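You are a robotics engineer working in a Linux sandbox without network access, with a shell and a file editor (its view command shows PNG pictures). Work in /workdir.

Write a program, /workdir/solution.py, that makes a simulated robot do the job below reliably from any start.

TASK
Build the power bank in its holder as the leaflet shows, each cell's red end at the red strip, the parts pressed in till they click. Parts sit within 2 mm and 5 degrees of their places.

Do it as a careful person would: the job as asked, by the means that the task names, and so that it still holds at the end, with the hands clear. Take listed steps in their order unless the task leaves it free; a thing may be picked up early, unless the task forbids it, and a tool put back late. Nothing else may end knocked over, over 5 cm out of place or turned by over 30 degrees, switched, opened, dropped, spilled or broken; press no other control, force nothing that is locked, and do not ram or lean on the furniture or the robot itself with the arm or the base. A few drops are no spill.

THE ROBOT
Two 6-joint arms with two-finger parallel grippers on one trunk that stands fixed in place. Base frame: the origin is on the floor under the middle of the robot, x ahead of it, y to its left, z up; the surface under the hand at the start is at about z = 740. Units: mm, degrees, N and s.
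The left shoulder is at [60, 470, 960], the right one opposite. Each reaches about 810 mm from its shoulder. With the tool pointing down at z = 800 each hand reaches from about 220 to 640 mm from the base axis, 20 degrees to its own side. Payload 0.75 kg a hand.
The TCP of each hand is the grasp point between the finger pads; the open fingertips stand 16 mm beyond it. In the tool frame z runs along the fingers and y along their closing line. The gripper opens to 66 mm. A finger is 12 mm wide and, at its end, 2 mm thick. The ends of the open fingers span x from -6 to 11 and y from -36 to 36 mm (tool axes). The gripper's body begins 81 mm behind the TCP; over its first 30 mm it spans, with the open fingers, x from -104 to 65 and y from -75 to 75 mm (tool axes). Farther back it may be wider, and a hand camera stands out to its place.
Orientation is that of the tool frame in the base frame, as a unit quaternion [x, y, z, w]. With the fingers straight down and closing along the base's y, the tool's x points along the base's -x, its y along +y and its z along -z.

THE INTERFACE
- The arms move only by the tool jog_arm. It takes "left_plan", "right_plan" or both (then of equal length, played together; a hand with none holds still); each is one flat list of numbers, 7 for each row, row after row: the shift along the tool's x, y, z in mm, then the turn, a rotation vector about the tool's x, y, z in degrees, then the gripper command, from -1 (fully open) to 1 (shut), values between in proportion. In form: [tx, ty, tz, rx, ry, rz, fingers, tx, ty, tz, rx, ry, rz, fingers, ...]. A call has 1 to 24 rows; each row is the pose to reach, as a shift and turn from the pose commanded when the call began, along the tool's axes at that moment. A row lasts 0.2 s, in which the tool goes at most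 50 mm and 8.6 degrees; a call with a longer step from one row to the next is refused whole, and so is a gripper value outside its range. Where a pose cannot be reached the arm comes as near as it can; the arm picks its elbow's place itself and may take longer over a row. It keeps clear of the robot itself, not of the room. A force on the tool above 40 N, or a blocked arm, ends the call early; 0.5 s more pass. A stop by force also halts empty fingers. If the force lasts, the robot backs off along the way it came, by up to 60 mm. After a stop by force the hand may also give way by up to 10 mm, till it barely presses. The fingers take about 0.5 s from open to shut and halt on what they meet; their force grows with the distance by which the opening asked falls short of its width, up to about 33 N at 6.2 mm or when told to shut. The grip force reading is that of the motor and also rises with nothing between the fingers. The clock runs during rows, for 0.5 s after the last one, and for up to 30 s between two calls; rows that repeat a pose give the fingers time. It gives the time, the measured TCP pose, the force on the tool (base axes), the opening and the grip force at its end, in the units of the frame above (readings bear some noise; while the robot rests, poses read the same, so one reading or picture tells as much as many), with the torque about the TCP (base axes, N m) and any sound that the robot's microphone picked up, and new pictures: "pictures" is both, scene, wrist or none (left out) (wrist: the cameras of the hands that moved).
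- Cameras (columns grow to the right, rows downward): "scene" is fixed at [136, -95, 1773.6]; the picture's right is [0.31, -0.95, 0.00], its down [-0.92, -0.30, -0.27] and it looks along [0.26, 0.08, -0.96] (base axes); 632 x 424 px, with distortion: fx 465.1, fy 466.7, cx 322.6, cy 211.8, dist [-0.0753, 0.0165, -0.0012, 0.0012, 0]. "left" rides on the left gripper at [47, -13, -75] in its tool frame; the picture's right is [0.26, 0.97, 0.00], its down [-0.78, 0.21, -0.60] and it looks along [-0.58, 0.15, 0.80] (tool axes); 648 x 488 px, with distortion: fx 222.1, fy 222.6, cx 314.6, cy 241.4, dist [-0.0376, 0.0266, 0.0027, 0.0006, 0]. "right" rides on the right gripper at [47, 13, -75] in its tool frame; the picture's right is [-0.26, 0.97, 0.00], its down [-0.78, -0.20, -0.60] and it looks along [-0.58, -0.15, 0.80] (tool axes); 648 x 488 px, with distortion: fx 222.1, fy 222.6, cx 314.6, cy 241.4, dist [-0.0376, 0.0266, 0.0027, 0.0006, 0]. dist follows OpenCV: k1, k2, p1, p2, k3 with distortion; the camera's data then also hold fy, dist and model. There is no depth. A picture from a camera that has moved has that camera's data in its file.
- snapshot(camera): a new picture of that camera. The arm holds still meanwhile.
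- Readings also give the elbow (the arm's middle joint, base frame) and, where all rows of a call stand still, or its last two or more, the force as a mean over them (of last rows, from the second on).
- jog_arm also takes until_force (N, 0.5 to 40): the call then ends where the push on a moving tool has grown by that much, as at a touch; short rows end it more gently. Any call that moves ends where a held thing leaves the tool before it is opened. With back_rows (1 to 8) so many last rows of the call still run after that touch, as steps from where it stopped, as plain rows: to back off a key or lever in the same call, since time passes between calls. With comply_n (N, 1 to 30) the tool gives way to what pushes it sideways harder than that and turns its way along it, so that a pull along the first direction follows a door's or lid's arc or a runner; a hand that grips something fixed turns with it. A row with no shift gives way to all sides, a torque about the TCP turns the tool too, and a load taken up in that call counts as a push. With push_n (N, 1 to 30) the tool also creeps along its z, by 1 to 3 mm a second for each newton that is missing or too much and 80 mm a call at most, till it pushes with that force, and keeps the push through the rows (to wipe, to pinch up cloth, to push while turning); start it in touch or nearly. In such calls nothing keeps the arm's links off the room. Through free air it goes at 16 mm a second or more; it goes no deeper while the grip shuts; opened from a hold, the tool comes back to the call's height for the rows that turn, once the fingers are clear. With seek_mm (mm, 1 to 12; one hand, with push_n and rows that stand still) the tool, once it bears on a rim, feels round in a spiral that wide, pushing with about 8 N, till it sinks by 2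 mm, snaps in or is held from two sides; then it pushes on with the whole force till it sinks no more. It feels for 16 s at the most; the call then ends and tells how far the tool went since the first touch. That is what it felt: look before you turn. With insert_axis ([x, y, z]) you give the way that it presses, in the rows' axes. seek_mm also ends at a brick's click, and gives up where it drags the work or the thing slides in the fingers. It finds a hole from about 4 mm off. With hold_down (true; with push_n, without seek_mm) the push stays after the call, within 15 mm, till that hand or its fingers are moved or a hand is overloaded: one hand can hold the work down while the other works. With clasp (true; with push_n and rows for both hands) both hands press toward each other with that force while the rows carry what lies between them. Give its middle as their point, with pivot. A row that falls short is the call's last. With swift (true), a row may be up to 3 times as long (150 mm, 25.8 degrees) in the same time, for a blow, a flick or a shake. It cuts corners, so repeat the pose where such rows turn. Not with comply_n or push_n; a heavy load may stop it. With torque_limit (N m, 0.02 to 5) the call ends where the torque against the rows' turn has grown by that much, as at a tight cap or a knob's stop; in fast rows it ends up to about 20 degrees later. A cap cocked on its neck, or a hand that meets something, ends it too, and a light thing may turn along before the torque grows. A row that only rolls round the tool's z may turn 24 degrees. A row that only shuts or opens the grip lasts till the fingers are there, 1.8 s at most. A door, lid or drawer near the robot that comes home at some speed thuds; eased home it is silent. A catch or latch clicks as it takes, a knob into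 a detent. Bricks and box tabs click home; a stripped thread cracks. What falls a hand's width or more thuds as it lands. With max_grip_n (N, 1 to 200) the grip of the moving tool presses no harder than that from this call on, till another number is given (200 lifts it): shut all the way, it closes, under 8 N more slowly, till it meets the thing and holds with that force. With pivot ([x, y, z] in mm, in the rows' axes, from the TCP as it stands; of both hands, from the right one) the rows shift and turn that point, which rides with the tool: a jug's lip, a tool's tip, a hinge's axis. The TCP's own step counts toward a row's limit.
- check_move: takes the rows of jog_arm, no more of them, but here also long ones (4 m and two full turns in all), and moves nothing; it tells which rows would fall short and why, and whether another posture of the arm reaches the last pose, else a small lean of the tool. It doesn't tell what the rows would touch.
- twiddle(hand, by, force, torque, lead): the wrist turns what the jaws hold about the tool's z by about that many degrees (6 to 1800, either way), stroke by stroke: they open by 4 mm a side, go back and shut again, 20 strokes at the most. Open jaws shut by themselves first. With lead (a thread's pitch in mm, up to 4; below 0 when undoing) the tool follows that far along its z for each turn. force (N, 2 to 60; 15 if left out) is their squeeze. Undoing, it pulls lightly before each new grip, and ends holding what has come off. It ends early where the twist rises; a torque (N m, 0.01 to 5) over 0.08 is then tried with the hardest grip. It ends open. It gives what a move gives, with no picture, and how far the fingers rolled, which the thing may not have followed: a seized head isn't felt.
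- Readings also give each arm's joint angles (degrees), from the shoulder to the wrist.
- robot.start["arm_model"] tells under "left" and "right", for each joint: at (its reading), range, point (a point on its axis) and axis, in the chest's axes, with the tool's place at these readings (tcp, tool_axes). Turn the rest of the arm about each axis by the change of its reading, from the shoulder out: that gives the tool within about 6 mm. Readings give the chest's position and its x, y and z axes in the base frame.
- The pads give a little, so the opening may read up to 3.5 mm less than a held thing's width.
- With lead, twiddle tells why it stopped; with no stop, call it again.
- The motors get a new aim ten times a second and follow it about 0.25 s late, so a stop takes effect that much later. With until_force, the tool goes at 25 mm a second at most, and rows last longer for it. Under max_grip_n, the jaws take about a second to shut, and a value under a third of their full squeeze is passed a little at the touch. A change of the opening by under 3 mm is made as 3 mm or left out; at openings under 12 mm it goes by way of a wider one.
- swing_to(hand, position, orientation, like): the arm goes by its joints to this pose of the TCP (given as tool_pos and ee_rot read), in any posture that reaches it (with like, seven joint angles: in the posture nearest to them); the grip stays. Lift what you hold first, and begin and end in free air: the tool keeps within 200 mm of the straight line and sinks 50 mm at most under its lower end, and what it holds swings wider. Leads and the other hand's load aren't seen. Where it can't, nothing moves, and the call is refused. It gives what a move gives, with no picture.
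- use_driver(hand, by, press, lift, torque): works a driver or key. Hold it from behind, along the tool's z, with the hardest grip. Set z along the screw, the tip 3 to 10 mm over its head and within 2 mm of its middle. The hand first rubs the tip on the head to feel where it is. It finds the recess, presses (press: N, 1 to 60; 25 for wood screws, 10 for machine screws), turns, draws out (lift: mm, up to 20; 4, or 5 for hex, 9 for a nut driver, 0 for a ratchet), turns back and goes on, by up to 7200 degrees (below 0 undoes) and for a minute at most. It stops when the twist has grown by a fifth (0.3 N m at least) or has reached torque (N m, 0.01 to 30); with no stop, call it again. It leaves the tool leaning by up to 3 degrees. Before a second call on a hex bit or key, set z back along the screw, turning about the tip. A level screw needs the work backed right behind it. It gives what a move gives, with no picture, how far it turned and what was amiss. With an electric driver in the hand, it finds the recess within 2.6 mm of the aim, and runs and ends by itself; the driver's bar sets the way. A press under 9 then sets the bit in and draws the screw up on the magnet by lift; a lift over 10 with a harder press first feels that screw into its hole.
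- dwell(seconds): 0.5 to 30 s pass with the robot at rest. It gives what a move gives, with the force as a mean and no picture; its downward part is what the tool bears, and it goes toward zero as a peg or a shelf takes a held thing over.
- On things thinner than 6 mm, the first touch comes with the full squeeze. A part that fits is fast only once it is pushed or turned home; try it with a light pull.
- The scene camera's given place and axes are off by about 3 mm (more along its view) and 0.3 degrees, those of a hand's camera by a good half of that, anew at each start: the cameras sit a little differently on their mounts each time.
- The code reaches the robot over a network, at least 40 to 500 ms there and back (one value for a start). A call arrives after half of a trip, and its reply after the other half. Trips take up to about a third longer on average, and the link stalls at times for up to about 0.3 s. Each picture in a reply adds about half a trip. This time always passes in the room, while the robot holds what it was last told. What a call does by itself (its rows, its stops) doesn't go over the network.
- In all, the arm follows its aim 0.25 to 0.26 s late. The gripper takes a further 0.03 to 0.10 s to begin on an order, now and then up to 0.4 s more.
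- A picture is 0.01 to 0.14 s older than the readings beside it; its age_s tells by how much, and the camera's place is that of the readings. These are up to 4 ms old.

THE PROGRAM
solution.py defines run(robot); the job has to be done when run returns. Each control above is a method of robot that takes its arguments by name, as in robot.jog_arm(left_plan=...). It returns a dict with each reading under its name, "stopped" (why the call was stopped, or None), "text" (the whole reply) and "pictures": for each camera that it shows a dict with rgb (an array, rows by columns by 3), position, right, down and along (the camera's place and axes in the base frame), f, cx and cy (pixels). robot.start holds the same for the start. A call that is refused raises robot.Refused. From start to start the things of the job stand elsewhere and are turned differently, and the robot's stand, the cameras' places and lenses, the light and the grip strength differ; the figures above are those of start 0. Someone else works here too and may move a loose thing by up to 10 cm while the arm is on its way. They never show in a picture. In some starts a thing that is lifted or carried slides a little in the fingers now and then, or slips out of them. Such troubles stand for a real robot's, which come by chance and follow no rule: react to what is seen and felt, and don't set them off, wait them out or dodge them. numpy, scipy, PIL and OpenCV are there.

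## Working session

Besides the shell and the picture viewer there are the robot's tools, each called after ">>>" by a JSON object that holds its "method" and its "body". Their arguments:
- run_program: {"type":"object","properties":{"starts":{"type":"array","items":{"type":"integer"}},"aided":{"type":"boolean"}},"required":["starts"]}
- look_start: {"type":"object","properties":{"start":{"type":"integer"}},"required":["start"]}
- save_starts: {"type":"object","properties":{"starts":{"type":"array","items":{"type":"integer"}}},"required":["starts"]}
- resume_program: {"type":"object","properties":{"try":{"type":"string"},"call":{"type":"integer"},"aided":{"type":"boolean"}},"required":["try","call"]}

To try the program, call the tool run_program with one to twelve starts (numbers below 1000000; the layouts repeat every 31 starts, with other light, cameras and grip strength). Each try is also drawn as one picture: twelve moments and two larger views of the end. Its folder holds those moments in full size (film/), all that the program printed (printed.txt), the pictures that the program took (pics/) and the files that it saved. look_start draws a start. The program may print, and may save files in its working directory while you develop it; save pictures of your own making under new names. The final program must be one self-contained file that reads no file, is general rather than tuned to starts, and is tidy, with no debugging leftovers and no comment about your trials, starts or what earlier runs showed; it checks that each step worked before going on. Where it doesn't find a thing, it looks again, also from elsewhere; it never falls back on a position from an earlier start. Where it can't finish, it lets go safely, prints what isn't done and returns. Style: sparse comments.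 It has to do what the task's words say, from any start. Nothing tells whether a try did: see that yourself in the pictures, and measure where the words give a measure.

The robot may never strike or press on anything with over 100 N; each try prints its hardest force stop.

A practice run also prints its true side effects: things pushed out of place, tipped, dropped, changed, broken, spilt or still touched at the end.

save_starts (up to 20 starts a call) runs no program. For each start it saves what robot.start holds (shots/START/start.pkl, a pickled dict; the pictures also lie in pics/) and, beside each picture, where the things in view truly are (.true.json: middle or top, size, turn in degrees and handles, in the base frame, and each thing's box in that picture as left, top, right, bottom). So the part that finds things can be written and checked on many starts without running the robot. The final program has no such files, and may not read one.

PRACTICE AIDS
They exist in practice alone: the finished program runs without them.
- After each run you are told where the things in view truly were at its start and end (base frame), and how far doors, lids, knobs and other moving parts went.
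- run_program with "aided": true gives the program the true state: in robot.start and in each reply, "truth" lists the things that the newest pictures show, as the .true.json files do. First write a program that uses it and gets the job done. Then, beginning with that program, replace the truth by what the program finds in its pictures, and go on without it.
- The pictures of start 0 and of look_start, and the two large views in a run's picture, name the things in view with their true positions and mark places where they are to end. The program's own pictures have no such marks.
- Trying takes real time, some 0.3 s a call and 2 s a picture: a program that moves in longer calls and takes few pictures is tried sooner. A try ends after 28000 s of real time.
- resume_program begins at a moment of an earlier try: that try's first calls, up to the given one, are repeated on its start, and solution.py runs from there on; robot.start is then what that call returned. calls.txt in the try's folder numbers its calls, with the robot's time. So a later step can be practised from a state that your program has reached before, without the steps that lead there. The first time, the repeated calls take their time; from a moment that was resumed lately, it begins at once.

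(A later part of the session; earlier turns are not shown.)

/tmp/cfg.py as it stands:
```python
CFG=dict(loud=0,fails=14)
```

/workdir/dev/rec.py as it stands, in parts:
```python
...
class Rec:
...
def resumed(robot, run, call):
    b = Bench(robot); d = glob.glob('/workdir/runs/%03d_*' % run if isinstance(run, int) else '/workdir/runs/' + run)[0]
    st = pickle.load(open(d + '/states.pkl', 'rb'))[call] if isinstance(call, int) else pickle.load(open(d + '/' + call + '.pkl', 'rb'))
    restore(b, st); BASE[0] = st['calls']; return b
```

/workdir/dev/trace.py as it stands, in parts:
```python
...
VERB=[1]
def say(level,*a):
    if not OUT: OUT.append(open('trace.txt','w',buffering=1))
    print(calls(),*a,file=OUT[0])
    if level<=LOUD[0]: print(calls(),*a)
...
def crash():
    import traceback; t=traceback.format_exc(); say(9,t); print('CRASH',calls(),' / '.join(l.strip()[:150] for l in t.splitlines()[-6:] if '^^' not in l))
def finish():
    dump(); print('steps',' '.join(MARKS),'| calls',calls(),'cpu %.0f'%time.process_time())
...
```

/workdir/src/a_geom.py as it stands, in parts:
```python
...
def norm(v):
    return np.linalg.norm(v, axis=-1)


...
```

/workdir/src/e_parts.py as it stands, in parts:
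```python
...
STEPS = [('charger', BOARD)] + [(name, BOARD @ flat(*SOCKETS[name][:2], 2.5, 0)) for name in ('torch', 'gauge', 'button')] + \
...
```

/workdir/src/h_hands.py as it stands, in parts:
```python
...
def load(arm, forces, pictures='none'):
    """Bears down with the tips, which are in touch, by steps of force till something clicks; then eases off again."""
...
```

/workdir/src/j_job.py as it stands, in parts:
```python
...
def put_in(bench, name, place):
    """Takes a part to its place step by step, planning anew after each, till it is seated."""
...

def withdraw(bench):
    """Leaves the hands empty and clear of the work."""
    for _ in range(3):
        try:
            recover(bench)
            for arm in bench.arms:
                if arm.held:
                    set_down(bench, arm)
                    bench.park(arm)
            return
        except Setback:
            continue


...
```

```bash
cd /workdir; cat dev/r1.py dev/r2.py dev/rec.py dev/trace.py dev/ed.py; cat /tmp/p1.py /tmp/l.py /tmp/fin.py; ls dev
```

```text
_run=run
def run(robot):
    robot=Rec(robot); VERB[0]=CFG.get('v',2); LOUD[0]=CFG.get('loud',0)
    try: _run(robot)
    except Exception: crash()
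    finally: finish()
def run(robot):
    robot=Rec(robot); VERB[0]=CFG.get('v',2); LOUD[0]=CFG.get('loud',1)
    try:
        b=resumed(robot,*CFG['st'])
        for n in CFG.get('seated',[]): p=b.named(n); p.seated=True; p.T=b.shell.T@dict(STEPS)[n]
        exec(CFG.get('pre',''))
        for k in CFG['steps']: put_in(b,*STEPS[k])
    except GiveUp as e: say(0,'GIVEUP',e)
    except Exception: crash()
    finally: finish()


import pickle, time, os, copy, glob
np.set_printoptions(precision=2, suppress=True, linewidth=200)
LOG = []; STATES = {}; BENCH = []; BASE = [0]
def calls(): return BASE[0] + len(LOG) - 1
def light(r):
    r = dict(r, pictures={c: dict(p, rgb=None) for c, p in r.get('pictures', {}).items()}, text='')
    if 'truth' in r: r['truth'] = [{k: t[k] for k in ('name', 'centre', 'yaw', 'tilt', 'foot_top_z')} for t in r['truth']]
    return r
class Rec:
    def __init__(s, r): s.r = r; s.start = r.start; s.Refused = r.Refused; LOG.append(('start', {}, r.start))
    def __getattr__(s, n):
        def f(**k):
            if BENCH: STATES[calls()] = state(BENCH[0])
            x = getattr(s.r, n)(**k)
            if n != 'check_move': LOG.append((n, k, light(x)))
            return x
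        return f
def dump(**k):
    if BENCH: STATES[calls()] = state(BENCH[0])
    pickle.dump(STATES, open('states.pkl', 'wb'))
    pickle.dump(dict(k, log=LOG, base=BASE[0]), open('log.pkl', 'wb'))
def state(b):
    return dict(calls=calls(), holder=b.holder.T, shell=b.shell.T, sight=[(s[0].side, *s[1:]) for s in b.sightings], parts=[(p.name, p.T, p.seated) for p in b.parts], sided=[len(p.symmetries) < len(p.kind.symmetries) for p in b.parts],
              arms=[dict({k: copy.deepcopy(v) for k, v in a.__dict__.items() if k not in ('reply', 'robot', 'held')}, held=b.parts.index(a.held) if a.held in b.parts else None) for a in b.arms])
def restore(b, st):
    b.holder.T = st['holder']; b.shell.T = st.get('shell', st['holder']); b.sightings = [(b.arms[s[0] == 'right'], *s[1:]) for s in st['sight']]
    b.parts = [Part(n, T) for n, T, _ in st['parts']]
    for p, (_, _, s) in zip(b.parts, st['parts']): p.seated = s
    for p, s in zip(b.parts, st.get('sided', [])): p.symmetries = p.symmetries[::1 + s]
    for a, d in zip(b.arms, st['arms']): a.__dict__.update(copy.deepcopy(d)); a.held = None if d['held'] is None else b.parts[d['held']]
def resumed(robot, run, call):
    b = Bench(robot); d = glob.glob('/workdir/runs/%03d_*' % run if isinstance(run, int) else '/workdir/runs/' + run)[0]
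    st = pickle.load(open(d + '/states.pkl', 'rb'))[call] if isinstance(call, int) else pickle.load(open(d + '/' + call + '.pkl', 'rb'))
    restore(b, st); BASE[0] = st['calls']; return b


NAMES={'red contact strip':'red strip','white contact strip':'white strip','protection board':'guard','round cell':'cell','charger board':'charger','charge gauge':'gauge','power button':'button','torch module':'torch','upper shell':'lid'}
def last_truth():
    for n,k,r in LOG[::-1]:
        if r.get('pictures') and 'truth' in r: return r['truth']
    return []
def tr(part):
    t=[x for x in last_truth() if NAMES.get(x['name'])==part.name]
    if not t: return ''
    x=min(t,key=lambda x:norm(part.middle-x['centre'])); return 'true %s t%d y%d %d-%d'%(np.array(x['centre']).astype(int),x['tilt'],x['yaw'],*x['foot_top_z'])
def ps(p): return '%s z%s h%.0f'%(p.middle.round(1),p.T[:3,2].round(2),heading(p.T[:3,0]))
VERB=[1]
def say(level,*a):
    if not OUT: OUT.append(open('trace.txt','w',buffering=1))
    print(calls(),*a,file=OUT[0])
    if level<=LOUD[0]: print(calls(),*a)
OUT=[]; LOUD=[0]; MARKS=[]
def crash():
    import traceback; t=traceback.format_exc(); say(9,t); print('CRASH',calls(),' / '.join(l.strip()[:150] for l in t.splitlines()[-6:] if '^^' not in l))
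def finish():
    dump(); print('steps',' '.join(MARKS),'| calls',calls(),'cpu %.0f'%time.process_time())
def traced(name,after,before=None):
    obj,_,attr=name.rpartition('.'); f=getattr(globals()[obj],attr) if obj else globals()[attr]
    def g(*a,**k):
        c=before(*a,**k) if before else None
        try: r=f(*a,**k)
        except Setback as e:
            if not hasattr(e,'told'): e.told=1; say(0,'SETBACK in',name,str(e)[:110])
            raise
        after(r,c,*a,**k); return r
    setattr(globals()[obj],attr,g) if obj else globals().__setitem__(attr,g)
def tilt_of(T): return angle_between(T[:3,2],-Z)
traced('Planner.plan',lambda r,c,s:say(1,'PLAN',s.part.name,r and ' '.join('%s:%s/%.0f@%.0f%s'%(x.what,x.arm.side[0],tilt_of(x.T@x.grip),apply(x.grip,TIP)[0],'L%d'%x.lean if x.lean else '') for x in r)))
traced('find_hold',lambda r,c,b,a,*_:say(2,' hold d',(apply(a.hold@inv(c),TIP)-TIP).round(1),turn_of(a.hold@inv(c)).round(1),'sh %.2f op %.1f'%(share(a.held),a.opening),tr(a.held)),lambda b,a,*_:a.hold)
def _tb(r,c,b,a,m,*_):
    s=''
    if a.held:
        T=a.tool@a.hold; P=min((b.shell.T@p for n,p in STEPS if n==a.held.name),key=lambda P:norm(P[:3,3]-T[:3,3])); P=a.held.kind.likes(P,T)
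        s='rel %s %s sh %.2f %s'%((T[:3,3]-P[:3,3]).round(1),turn_of(T@inv(P)).round(1),share(a.held),tr(a.held))
    say(2,' bearing',r,(a.tip-c).round(1),'sh %.2f'%(sum(x.support for x in m)/(1+sum(x.seen for x in m))),s)
traced('take_bearing',_tb,lambda b,a,*_:a.tip)
traced('load',lambda r,c,a,f,*_:f and say(1+(len(f)==1),' load',a.clicked,len(LOG)-c[1]-1,(a.tip-c[0]).round(1),LOG[-2][2][a.side+'_wrist_force'],a.reply['stopped'] or ''),lambda a,*_:(a.tip,len(LOG)))
traced('offset_in_touch',lambda r,c,b,a,*_:say(1,' touch',r[0].round(1),'ends',r[1].round(1),r[2].round(1),tr(a.held)))
traced('Bench.examine',lambda r,c,b,p:say(1,'EXAMINE',p.name,r,ps(p),tr(p)))
traced('pick',lambda r,c,b,p,*a:say(2,' picked'))
traced('check_grip',lambda *a:0)
for _n in ('seat','rest','hand_over','recover','locate','close','lay_lid','touch','prepare'): traced(_n,lambda *a:0)
traced('put_in',lambda r,c,b,n,p:(MARKS.append('%s%d'%(n[:2],calls())),say(1,'DONE',n)))
traced('set_down',lambda *a:say(0,'SET DOWN'))
traced('Bench.take_stock',lambda r,c,b,v:say(1,'STOCK',' | '.join('%s %.2f %s'%(p.name[:5],p.score,p.middle.round().astype(int)) for p in b.parts if not p.seated)))
traced('inspect_lid',lambda r,c,b,lid:say(1,' overhang',*overhang(lid,b.shell.T@STEPS[-1][1]).round(1),'%.2f'%share(lid),tr(lid)))
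traced('wipe',lambda r,c,b,l,s,e:say(1,' wiped',s,e))
traced('confirm',lambda r,c,b,p,m:say(1,' confirmed %.2f'%share(p),tr(p)))
_rec=recover
def recover(b):
    FAILS.append(calls())
    if len(FAILS)==CFG.get('fails',12)+1: raise GiveUp('too many setbacks')
    return _rec(b)
FAILS=[]
traced('Bench.look',lambda r,c,b,t,*a,**k:say(2,' look',unit(t-r.T[:3,3]).round(2),'%.0f'%norm(t-r.T[:3,3])))
_refine=refine
def refine(part,views,*a,**k):
    import sys
    T=part.T; m=part.middle; _refine(part,views,*a,**k)
    if sys._getframe(1).f_code.co_name=='find_top' and VERB[0]>2: print('   way',part.T[:3,2].round(1),part.T[:3,0].round(1),'%.2f %.2f'%(part.score,share(part)))
    if sys._getframe(1).f_code.co_name=='pick': say(2,' refit',(part.middle-m).round(1),turn_of(part.T@inv(T)).round(0),'sc %.2f sh %.2f'%(part.score,share(part)),ps(part),tr(part))
traced('Bench.__init__',lambda r,c,b,*a:BENCH.append(b))
def _fl(r,c,b,lid,h,m=()):
    P=b.shell.T@STEPS[-1][1]; E=inv(P)@lid.T
    say(1,' lid',E[:3,3].round(1),turn_of(E).round(1),'sh %.2f %.2f'%(share(lid),sum(x.support for x in m)/(1+sum(x.seen for x in m))),*[apply(v,TIP).round(1) for v in r.values()],tr(lid))
traced('find_lid',_fl)
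traced('clasp_for',lambda r,c,b,a,l,p:say(1,' clasp',a.side,r[:3,2].round(2),r[:3,0].round(2),strain(a.joints_for(p@r)).round(1)))
def sub(f,a,b,n=1):
    f='/workdir/'+f if not f.startswith('/') else f
    s=open(f).read(); assert a in s,(f,a[:60]); open(f,'w').write(s.replace(a,b,n))
def between(f,a,b,new):
    """replaces from marker a up to (not including) marker b; b=None is the end of file"""
    f='/workdir/'+f
    s=open(f).read(); i=s.index(a); j=len(s) if b is None else s.index(b,i+1); open(f,'w').write(s[:i]+new+s[j:])
A,B,C,D,E,F,G,H,I,J=['src/'+n+'.py' for n in 'a_geom b_models c_vision d_arm e_parts f_bench g_plan h_hands i_lid j_job'.split()]
exec(open('/workdir/dev/pre.py').read())
D=load(sys.argv[1]); b=bench_at(D,int(sys.argv[2])); name=sys.argv[3]
part=next(p for p in b.parts if p.name==name and not p.seated)
print('holder',b.holder.T[:3,3],'part',part.middle,part.T[:3,:3].T.round(2).tolist(),'foot',part.foot)
P=Planner(b,part,b.shell.T@dict(STEPS)[name]); c0=P.cost.copy()
t=time.time(); s=P.plan(); print(s and [(x.what,x.arm.side) for x in s],time.time()-t)
for k in (0,1):
    for s_,a,g in sorted(np.argwhere(np.isfinite(c0[k])).tolist(),key=lambda i:c0[k][tuple(i)])[:int(sys.argv[4])]:
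        T=leaned(P.poses[k,s_]@P.grips[g],P.leans[s_,a,g]*(k==0)); P.fits(k,s_,a,g)
        print(k,s_,'LR'[a],g,'%.1f -> %.1f'%(c0[k,s_,a,g],P.cost[k,s_,a,g]),'z',T[:3,2].round(2),'y',T[:3,1].round(2),b.arms[a].joints_for(T).round())
print('rests finite',np.isfinite(P.cost[2:]).sum())
exec(open('/workdir/dev/pre.py').read())
# l.py run side a-b ...
D=load(sys.argv[1]); s=sys.argv[2]
for rng in sys.argv[3:]:
    a,b=map(int,rng.split('-'))
    for c in range(a,b+1):
        n,k,r=D['log'][c-D['base']]
        if s+'_tool_pos' not in r: continue
        A=bench_at(D,c).arms[s=='right']
        print(c,n[:4],len(k.get(s+'_plan',[]))//7,A.tip.round(1),turn_of(A.tool@inv(pose(rotation=DOWN))).round(1),'F',r[s+'_wrist_force'],'op',r[s+'_opening'],r[s+'_grip_force'],r.get('heard') or '',(r['stopped'] or '')[:40])
    print()
import pickle,sys,glob,numpy as np
for d in sorted(sum([glob.glob('/workdir/runs/'+a+'*') for a in sys.argv[1:]],[])):
    D=pickle.load(open(d+'/log.pkl','rb')); last={}
    for i,(n,k,r) in enumerate(D['log']):
        if r.get('pictures'):
            for t in r.get('truth',[]):
                if any(w in t['name'] for w in ('strip','protection','gauge','torch','button','charger','upper')): last.setdefault(t['name'],[]).append((i,t))
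    print(d[-11:],' | '.join('%s t%s'%(n[:5],'/'.join(str(t['tilt']) for i,t in v[-60::15])) for n,v in last.items()))
base0.py
build.py
cam0.py
dbg.py
e1.py
e2.py
e3.py
e4.py
e5.py
e6.py
e7.py
ed.py
models_p.py
mont.py
offl.py
orth.py
pre.py
r1.py
r2.py
r3.py
r4.py
rec.py
trace.py
x.py
```

```bash
cd /workdir; cat dev/pre.py; cat > dev/r5.py <<'EOF'
def run(robot):
    robot=Rec(robot); VERB[0]=CFG.get('v',2); LOUD[0]=CFG.get('loud',1)
    try:
        t=robot.start['t']; best=None
        for name,call in CFG['sts']:
            D=pickle.load(open(glob.glob('/workdir/runs/'+name)[0]+'/log.pkl','rb')); r=D['log'][call-D['base']][2]
            d=norm(np.subtract(r['left_tool_pos'],robot.start['left_tool_pos']))+norm(np.subtract(r['right_tool_pos'],robot.start['right_tool_pos']))+abs(r['t']-t)/10
            if best is None or d<best[0]: best=d,name,call
        b=resumed(robot,*best[1:])
        exec(CFG.get('pre',''))
        for k in CFG['steps']: put_in(b,*STEPS[k])
        if CFG.get('withdraw'): withdraw(b)
    except GiveUp as e: say(0,'GIVEUP',e)
    except Exception: crash()
    finally: finish()
EOF
./mk r5 "sts=[('060_start1',650),('060_start5',609),('060_start6',835)],steps=[13],loud=1,fails=4,withdraw=1"
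```

```text
import glob as _g
for _f in sorted(_g.glob('/workdir/src/*.py'))+['/workdir/dev/dbg.py']: exec(compile(open(_f).read(),_f,'exec'))
```

>>> {"method": "resume_program", "body": {"try": "060_start5", "call": 609, "aided": true}}

```text
start 5: the program ran to its end; ended at 1620 s after 45 calls; force stops 0; side effects: none; picture: runs/061_start5/film.png
truly, at the start (base frame, mm): red contact strip middle [573.0, 317.0, 754.0], turned -89.0 degrees; white contact strip middle [527.0, 316.0, 754.0], turned -89.0 degrees; protection board middle [504.0, -122.0, 754.0], turned -86.0 degrees; round cell middle [315.0, 386.0, 755.0], turned 179.0 degrees; round cell middle [350.0, 314.0, 755.0], turned 91.0 degrees; round cell middle [408.0, 205.0, 752.0], turned -9.0 degrees; round cell middle [447.0, 370.0, 755.0], turned -89.0 degrees; round cell middle [448.0, 316.0, 755.0], turned -89.0 degrees; round cell middle [449.0, 262.0, 755.0], turned 91.0 degrees; charger board middle [483.0, -207.0, 759.0], turned -89.0 degrees; charge gauge middle [357.0, -254.0, 751.0], turned -84.0 degrees; power button middle [379.0, 144.0, 744.0], turned -172.0 degrees; torch module middle [570.0, -53.0, 745.0], turned 115.0 degrees; upper shell middle [299.0, 108.0, 767.0], turned -95.0 degrees; thumb nut middle [400.0, 445.0, 758.0], turned -90.0 degrees; parts board middle [455.0, 315.0, 746.0], turned -89.0 degrees
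truly, at the end (base frame, mm): upper shell middle [485.0, 65.0, 773.0], turned -90.0 degrees; thumb nut middle [400.0, 445.0, 758.0], turned -90.0 degrees; thumb nut middle [400.0, 495.0, 758.0], turned -90.0 degrees; rubber cushion middle [448.0, 445.0, 755.0], turned -90.0 degrees; thumb nut middle [400.0, 545.0, 758.0], turned -90.0 degrees; rubber cushion middle [448.0, 495.0, 755.0], turned -90.0 degrees; stop peg middle [492.0, 445.0, 760.0], turned -90.0 degrees; stop peg middle [492.0, 495.0, 760.0], turned -90.0 degrees; rubber cushion middle [448.0, 545.0, 755.0], turned -90.0 degrees; stop peg middle [492.0, 545.0, 760.0], turned -90.0 degrees; thumb nut middle [400.0, 595.0, 758.0], turned -90.0 degrees; parts board middle [490.0, 520.0, 748.0], turned -90.0 degrees; rubber cushion middle [448.0, 595.0, 755.0], turned -90.0 degrees; cross bar middle [535.0, 520.0, 759.0], turned 0.0 degrees; stop peg middle [492.0, 595.0, 760.0], turned -90.0 degrees; parts board middle [455.0, 315.0, 746.0], turned -89.0 degrees
610 EXAMINE lid True [293.5 104.5 765.5] z[-0.01 -0.01  1.  ] h-5 true [299 108 767] t0 y-95 760-773
610  clasp left [ 0.   -0.28 -0.96] [ 1. -0.  0.] [0.3 0.1 0.  0.1]
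610  clasp right [ 0.07  0.34 -0.94] [ 1.   -0.    0.07] [0.  0.  0.3 0.2]
617  lid [-185.3   41.3   -7.7] [ 0.1  0.6 -4.6] sh 0.68 0.00 [-1.4 60.1 16.6] [  2.3 -60.9  17.2] true [300 108 767] t0 y-95 760-773
618  lid [-186.9   41.9   24.8] [ 1.  -0.8 -4. ] sh 0.71 0.00 [-2.2 60.3 16.3] [  2.5 -60.7  16.4] true [299 108 798] t1 y-94 790-807
619  lid [-1.3 -2.2 25.9] [-2.1 -0.5  1.3] sh 0.82 0.73 [-3.2 59.8 15.2] [  3.1 -60.6  16.1] true [484  63 800] t1 y-89 791-808
620  lid [ 0.1  0.6 15.4] [ 1.4 -0.6 -1. ] sh 0.83 0.78 [-2.6 59.3 15.4] [  2.5 -60.2  15.2] true [486  65 789] t2 y-91 779-799
621  lid [ 0.9 -0.7  8.3] [-0.2 -0.8 -0.1] sh 0.82 0.82 [-2.8 59.4 15. ] [  2.3 -60.   15.1] true [487  64 782] t0 y-90 775-789
622  lid [0.  0.2 0.5] [-0.3 -0.7  0.1] sh 0.82 0.83 [-2.8 59.4 14.8] [  2.7 -60.1  15.4] true [486  65 774] t1 y-90 767-782
626  overhang [ 1.2 -0.3  1.1] [ 0.2 -0.3  0.5] 0.99 true [485  65 774] t0 y-90 767-781
636  wiped 1.0 -1
637  overhang [-0.3  0.3  0.6] [-0.   0.3  0.2] 0.98 true [484  66 774] t0 y-90 767-781
649  load True 3 [-1.3  0.9 -1.4] [-3.0, 3.7, 23.2] 
650 DONE lid
steps li650 | calls 654 cpu 6
```

>>> {"method": "resume_program", "body": {"try": "060_start1", "call": 650, "aided": true}}

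```text
start 1: the program ran to its end; ended at 1511 s after 44 calls; force stops 0; side effects: none; picture: runs/062_start1/film.png
truly, at the start (base frame, mm): red contact strip middle [629.0, 192.0, 754.0], turned -88.0 degrees; white contact strip middle [584.0, 190.0, 754.0], turned -89.0 degrees; protection board middle [549.0, -252.0, 754.0], turned -93.0 degrees; round cell middle [322.0, 288.0, 749.0], turned 17.0 degrees; round cell middle [406.0, 186.0, 755.0], turned 92.0 degrees; round cell middle [326.0, 115.0, 749.0], turned -14.0 degrees; round cell middle [570.0, 248.0, 755.0], turned 165.0 degrees; round cell middle [504.0, 189.0, 755.0], turned -88.0 degrees; round cell middle [530.0, 132.0, 757.0], turned 66.0 degrees; charger board middle [518.0, -333.0, 759.0], turned -97.0 degrees; charge gauge middle [393.0, -233.0, 751.0], turned -158.0 degrees; power button middle [671.0, -176.0, 744.0], turned -121.0 degrees; torch module middle [338.0, -197.0, 745.0], turned 87.0 degrees; upper shell middle [415.0, -78.0, 767.0], turned -81.0 degrees; parts board middle [511.0, 189.0, 746.0], turned -88.0 degrees; thumb nut middle [450.0, 345.0, 758.0], turned -90.0 degrees
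truly, at the end (base frame, mm): upper shell middle [535.0, -35.0, 773.0], turned -90.0 degrees; thumb nut middle [450.0, 495.0, 758.0], turned -90.0 degrees; rubber cushion middle [498.0, 445.0, 755.0], turned -90.0 degrees; rubber cushion middle [498.0, 495.0, 755.0], turned -90.0 degrees; stop peg middle [542.0, 445.0, 760.0], turned -90.0 degrees; stop peg middle [542.0, 495.0, 760.0], turned -90.0 degrees; stop peg middle [542.0, 395.0, 760.0], turned -90.0 degrees; rubber cushion middle [498.0, 345.0, 755.0], turned -90.0 degrees; parts board middle [540.0, 420.0, 748.0], turned -90.0 degrees; stop peg middle [542.0, 345.0, 760.0], turned -90.0 degrees; cross bar middle [585.0, 420.0, 759.0], turned 0.0 degrees; parts board middle [476.0, -283.0, 747.0], turned -93.0 degrees; clamp base middle [525.0, 645.0, 770.0], turned -90.0 degrees; cross bar middle [629.0, 420.0, 759.0], turned 0.0 degrees; parts board middle [512.0, 189.0, 746.0], turned -88.0 degrees; gold phone middle [415.0, 822.0, 758.0], turned 2.0 degrees
651 EXAMINE lid True [419.  -73.6 765. ] z[-0.   -0.01  1.  ] h9 true [416 -78 767] t0 y-81 760-773
651  clasp left [ 0.13 -0.41 -0.9 ] [ 0.99 -0.    0.14] [0.  0.  0.3 0.2]
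651  clasp right [ 0.07  0.34 -0.94] [-1.    0.   -0.07] [0.1 0.1 0.1 0.1]
659  lid [-118.2  -44.4   -7.4] [ 0.8 -0.3  9. ] sh 0.79 0.00 [-2.1 61.5 19.3] [ -1.3 -60.   17.3] true [416 -78 767] t0 y-81 760-773
660  lid [-120.8  -44.5   23.9] [-0.1 -0.5  8.8] sh 0.82 0.00 [-2.3 61.6 18.9] [ -1.4 -60.   17.3] true [414 -78 798] t1 y-82 789-806
661  lid [-3.3  4.9 28.1] [-0.8 -1.  -3. ] sh 0.81 0.66 [-0.9 61.1 17.3] [ -3.1 -60.1  16.7] true [532 -29 801] t1 y-93 793-810
662  lid [ 0.7  1.  16. ] [ 0.3 -0.2 -0.9] sh 0.87 0.79 [-0.2 61.2 17.4] [ -3.6 -60.3  16.5] true [536 -34 789] t1 y-91 782-797
663  lid [ 0.9 -0.2  7.9] [-0.1  0.  -0.4] sh 0.89 0.77 [ 0.2 61.1 17.2] [ -3.8 -60.5  16.9] true [536 -35 782] t1 y-90 773-790
664  lid [ 0.7 -0.5  6.1] [ 0.6  0.1 -0. ] sh 0.89 0.79 [ 0.1 61.2 17.6] [ -3.7 -60.3  16.4] true [536 -35 780] t1 y-90 772-787
665  lid [ 0.9 -0.9  1.6] [-0.6 -0.3  0.4] sh 0.92 0.84 [-0.1 61.1 17.4] [ -3.3 -60.3  16.7] true [536 -35 775] t1 y-90 766-784
669  overhang [ 0.4 -0.9  0.5] [-0.9 -0.9  1.2] 0.99 true [535 -36 774] t0 y-89 767-781
678  wiped 1.0 -1
679  overhang [-0.2  0.4  0.9] [-0.3  0.4  1.2] 0.98 true [534 -34 774] t0 y-90 767-781
689  load True 3 [ 0.2 -1.3 -3.7] [7.1, 6.1, 20.8] 
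690 DONE lid
steps li690 | calls 694 cpu 6
```

View /workdir/runs/061_start5/film.png

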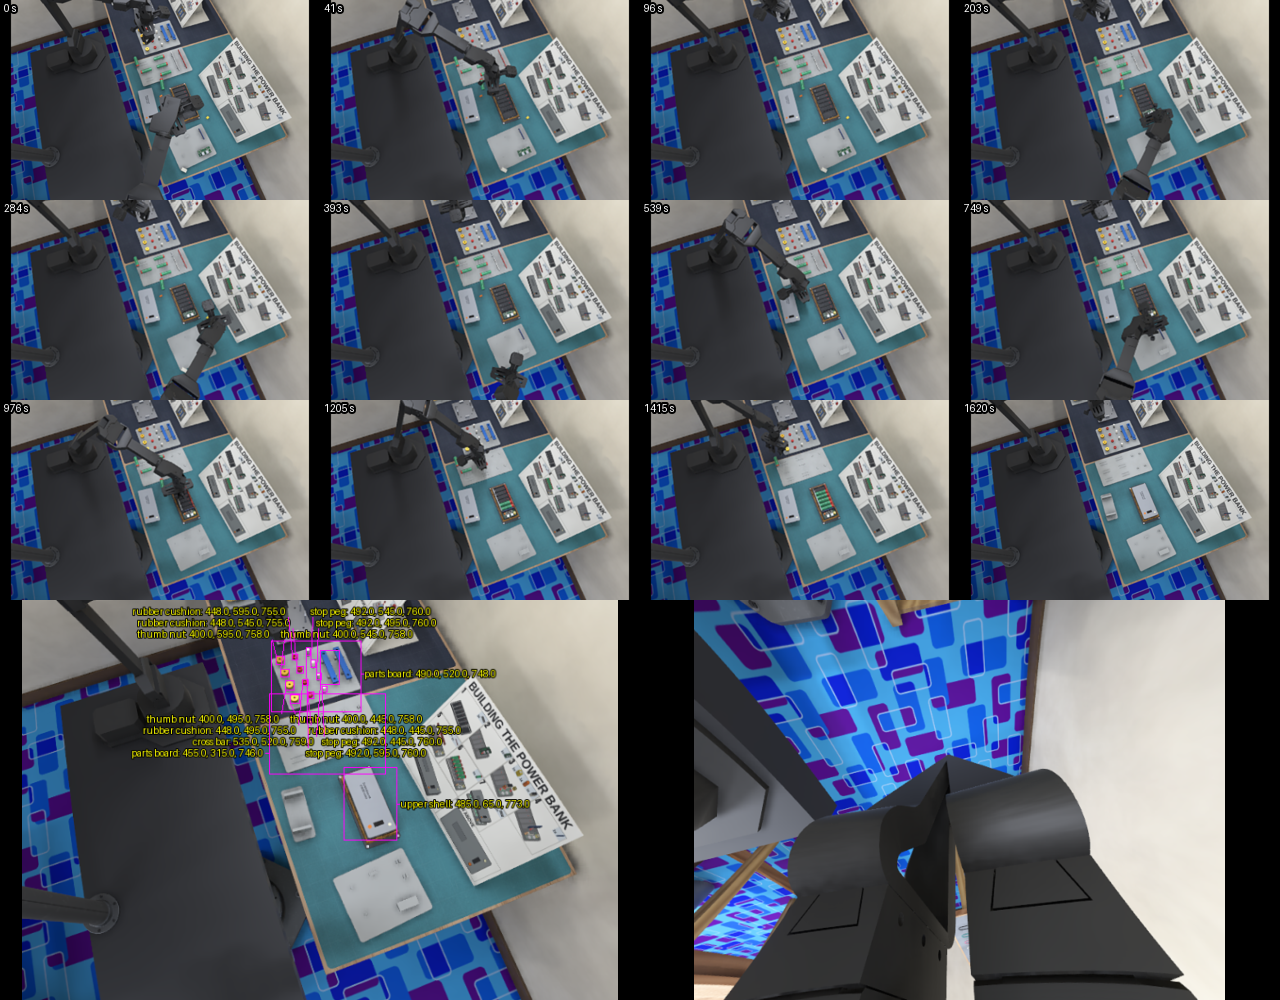

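```bash
cd /workdir; awk '$1>=390 && $1<=470' runs/060_start1/trace.txt | cut -c1-170 | grep -v look; for s in 1 5 6; do grep DONE runs/060_start$s/trace.txt | awk '{printf "%s:%s ",$3,$1}'; echo; done
```

```text
390  refit [-0.1  0.4  0.3] [ 0.  0. -0.] sc 1.21 sh 0.97 [531.6 139.1 754.3] z[ 0.06 -0.02  1.  ] h159 true [531 132 757] t41 y67 742-771
397  hold d [-0.1  0.1 -0.3] [-0.1  0.1  0.2] sh 0.93 op 17.0 true [531 133 789] t41 y66 775-803
397  picked
397 PLAN cell rest:l/24@-14 pick:r/24@0 seat:r/20@0
398  bearing True [-0.5  1.4  1.6] sh 0.76 rel [-125.6    6.2   29.3] [ -0.    3.7 148.6] sh 0.95 true [410 -63 796] t41 y59 783-810
402 PLAN cell pick:r/24@0 seat:r/20@0
405  refit [ 2.3  1.3 -2.4] [ 0.  0. -0.] sc 1.20 sh 0.96 [419.3 -57.2 779.3] z[ 0.01 -0.    1.  ] h149 true [415 -63 782] t25 y59 770-795
406  refit [ 0.1 -0.4  0.3] [ 0.  0. -0.] sc 1.26 sh 0.98 [419.4 -57.6 779.6] z[ 0.01 -0.01  1.  ] h149 true [415 -63 782] t25 y59 770-795
413  hold d [ 0.3 -0.1 -0.6] [-0.1  0.8  0.3] sh 0.79 op 17.0 true [415 -66 816] t25 y59 803-828
413  picked
413 PLAN cell rest:r/23@1 pick:r/24@0 seat:r/20@0
416  bearing True [0.9 1.9 1.1] sh 0.98 rel [-127.2    2.8   28.5] [-0.   1.2 28.1] sh 0.87 true [408 -23 796] t24 y-61 784-809
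420 PLAN cell pick:r/24@0 seat:r/20@0
421  refit [-2.1  4.7 -1.7] [ 0. -0.  0.] sc 1.24 sh 0.94 [407.  -13.4 780.1] z[0. 0. 1.] h29 true [405 -21 782] t48 y-60 769-795
422  refit [ 0.1 -0.8  0.3] [-0.  0.  0.] sc 1.37 sh 0.96 [407.1 -14.2 780.4] z[0. 0. 1.] h30 true [405 -21 782] t48 y-60 769-795
426  hold d [ 0.3 -0.1 -1. ] [-0.1  0.7  0.1] sh 0.81 op 17.0 true [404 -22 815] t49 y-60 802-828
426  picked
426 PLAN cell rest:r/23@0 pick:r/24@0 seat:r/20@0
427  bearing True [0.5 0.  0.3] sh 0.99 rel [-127.2    1.8   29.9] [-0.   0.3 28.7] sh 0.89 true [408 -24 798] t48 y-60 785-811
431 PLAN cell pick:r/24@0 seat:r/20@0
432  refit [ 0.9  0.2 -1.3] [ 0. -0. -0.] sc 1.23 sh 0.96 [410.2 -16.9 780.5] z[ 0. -0.  1.] h29 true [408 -25 782] t43 y-61 769-795
433  refit [-0.2 -0.7  0.5] [-0.  0.  0.] sc 1.36 sh 0.98 [410.1 -17.6 781. ] z[0.01 0.   1.  ] h29 true [408 -25 782] t43 y-61 769-795
440  hold d [-0.2 -0.1 -0. ] [-0.1  0.9  0.3] sh 0.80 op 17.0 true [406 -26 815] t43 y-61 802-828
440  picked
440 PLAN cell rest:r/23@-1 pick:r/24@0 seat:r/20@0
441  bearing True [-1.1 -1.3  0.4] sh 0.99 rel [-129.8   -1.    29.4] [ 0.  -0.4  8.6] sh 0.85 true [406 -26 797] t43 y-80 784-811
445 PLAN cell pick:r/24@0 seat:r/20@0
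446  refit [ 1.  -1.6 -1.2] [ 0. -0.  0.] sc 1.17 sh 0.96 [410.6 -17.1 780.6] z[-0.01 -0.01  1.  ] h10 true [409 -24 782] t28 y-81 770-795
447  refit [-0.1 -0.5  0.8] [-0. -0.  0.] sc 1.32 sh 0.98 [410.5 -17.5 781.4] z[-0.01 -0.01  1.  ] h10 true [409 -24 782] t28 y-81 770-795
452  hold d [-0.1 -0.2 -0.7] [-0.   0.8 -0. ] sh 0.82 op 17.0 true [407 -24 816] t28 y-81 803-828
452  picked
452 PLAN cell seat:r/19@-0
453  hold d [-0.2 -0.1  0.4] [ 0.1 -1.4 -0.2] sh 0.76 op 17.0 true [536 -71 806] t29 y-87 791-821
453  bearing True [ 0.5 -0.2  0.3] sh 0.80 rel [ 0.8 -1.3 37.2] [-0.1  6.1  0.2] sh 0.76 true [536 -71 806] t29 y-87 791-821
454  bearing True [-0.1  0.   0. ] sh 0.83 rel [-4.9  0.2 28.5] [-0.1  8.1  0.1] sh 0.74 true [530 -69 797] t29 y-86 781-814
458  bearing True [ 0.2 -0.  -0.1] sh 0.84 rel [-4.   0.7 23.9] [-0.1  8.3  0.3] sh 0.75 true [531 -69 792] t29 y-86 776-809
463  bearing True [-0.   0.4  0.7] sh 0.82 rel [-0.   0.6  7.8] [-0.   2.  -0.2] sh 0.81 true [535 -69 777] t29 y-90 764-790
463  touch [-0.   0.6  7.8] ends [-0.   0.7  8.9] [-0.1  0.4  6.7] true [535 -69 777] t29 y-90 764-790
467  bearing True [-0.3  0.6 -0.2] sh 0.87 
charger:69 torch:108 gauge:150 button:191 guard:226 red:346 white:384 cell:477 cell:523 cell:558 cell:588 cell:621 cell:650 
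charger:83 torch:126 gauge:179 button:282 guard:334 red:371 white:419 cell:451 cell:482 cell:513 cell:544 cell:578 cell:609 
charger:71 torch:107 gauge:165 button:265 guard:314 red:408 white:587 cell:651 cell:702 cell:734 cell:772 cell:805 cell:835 
```

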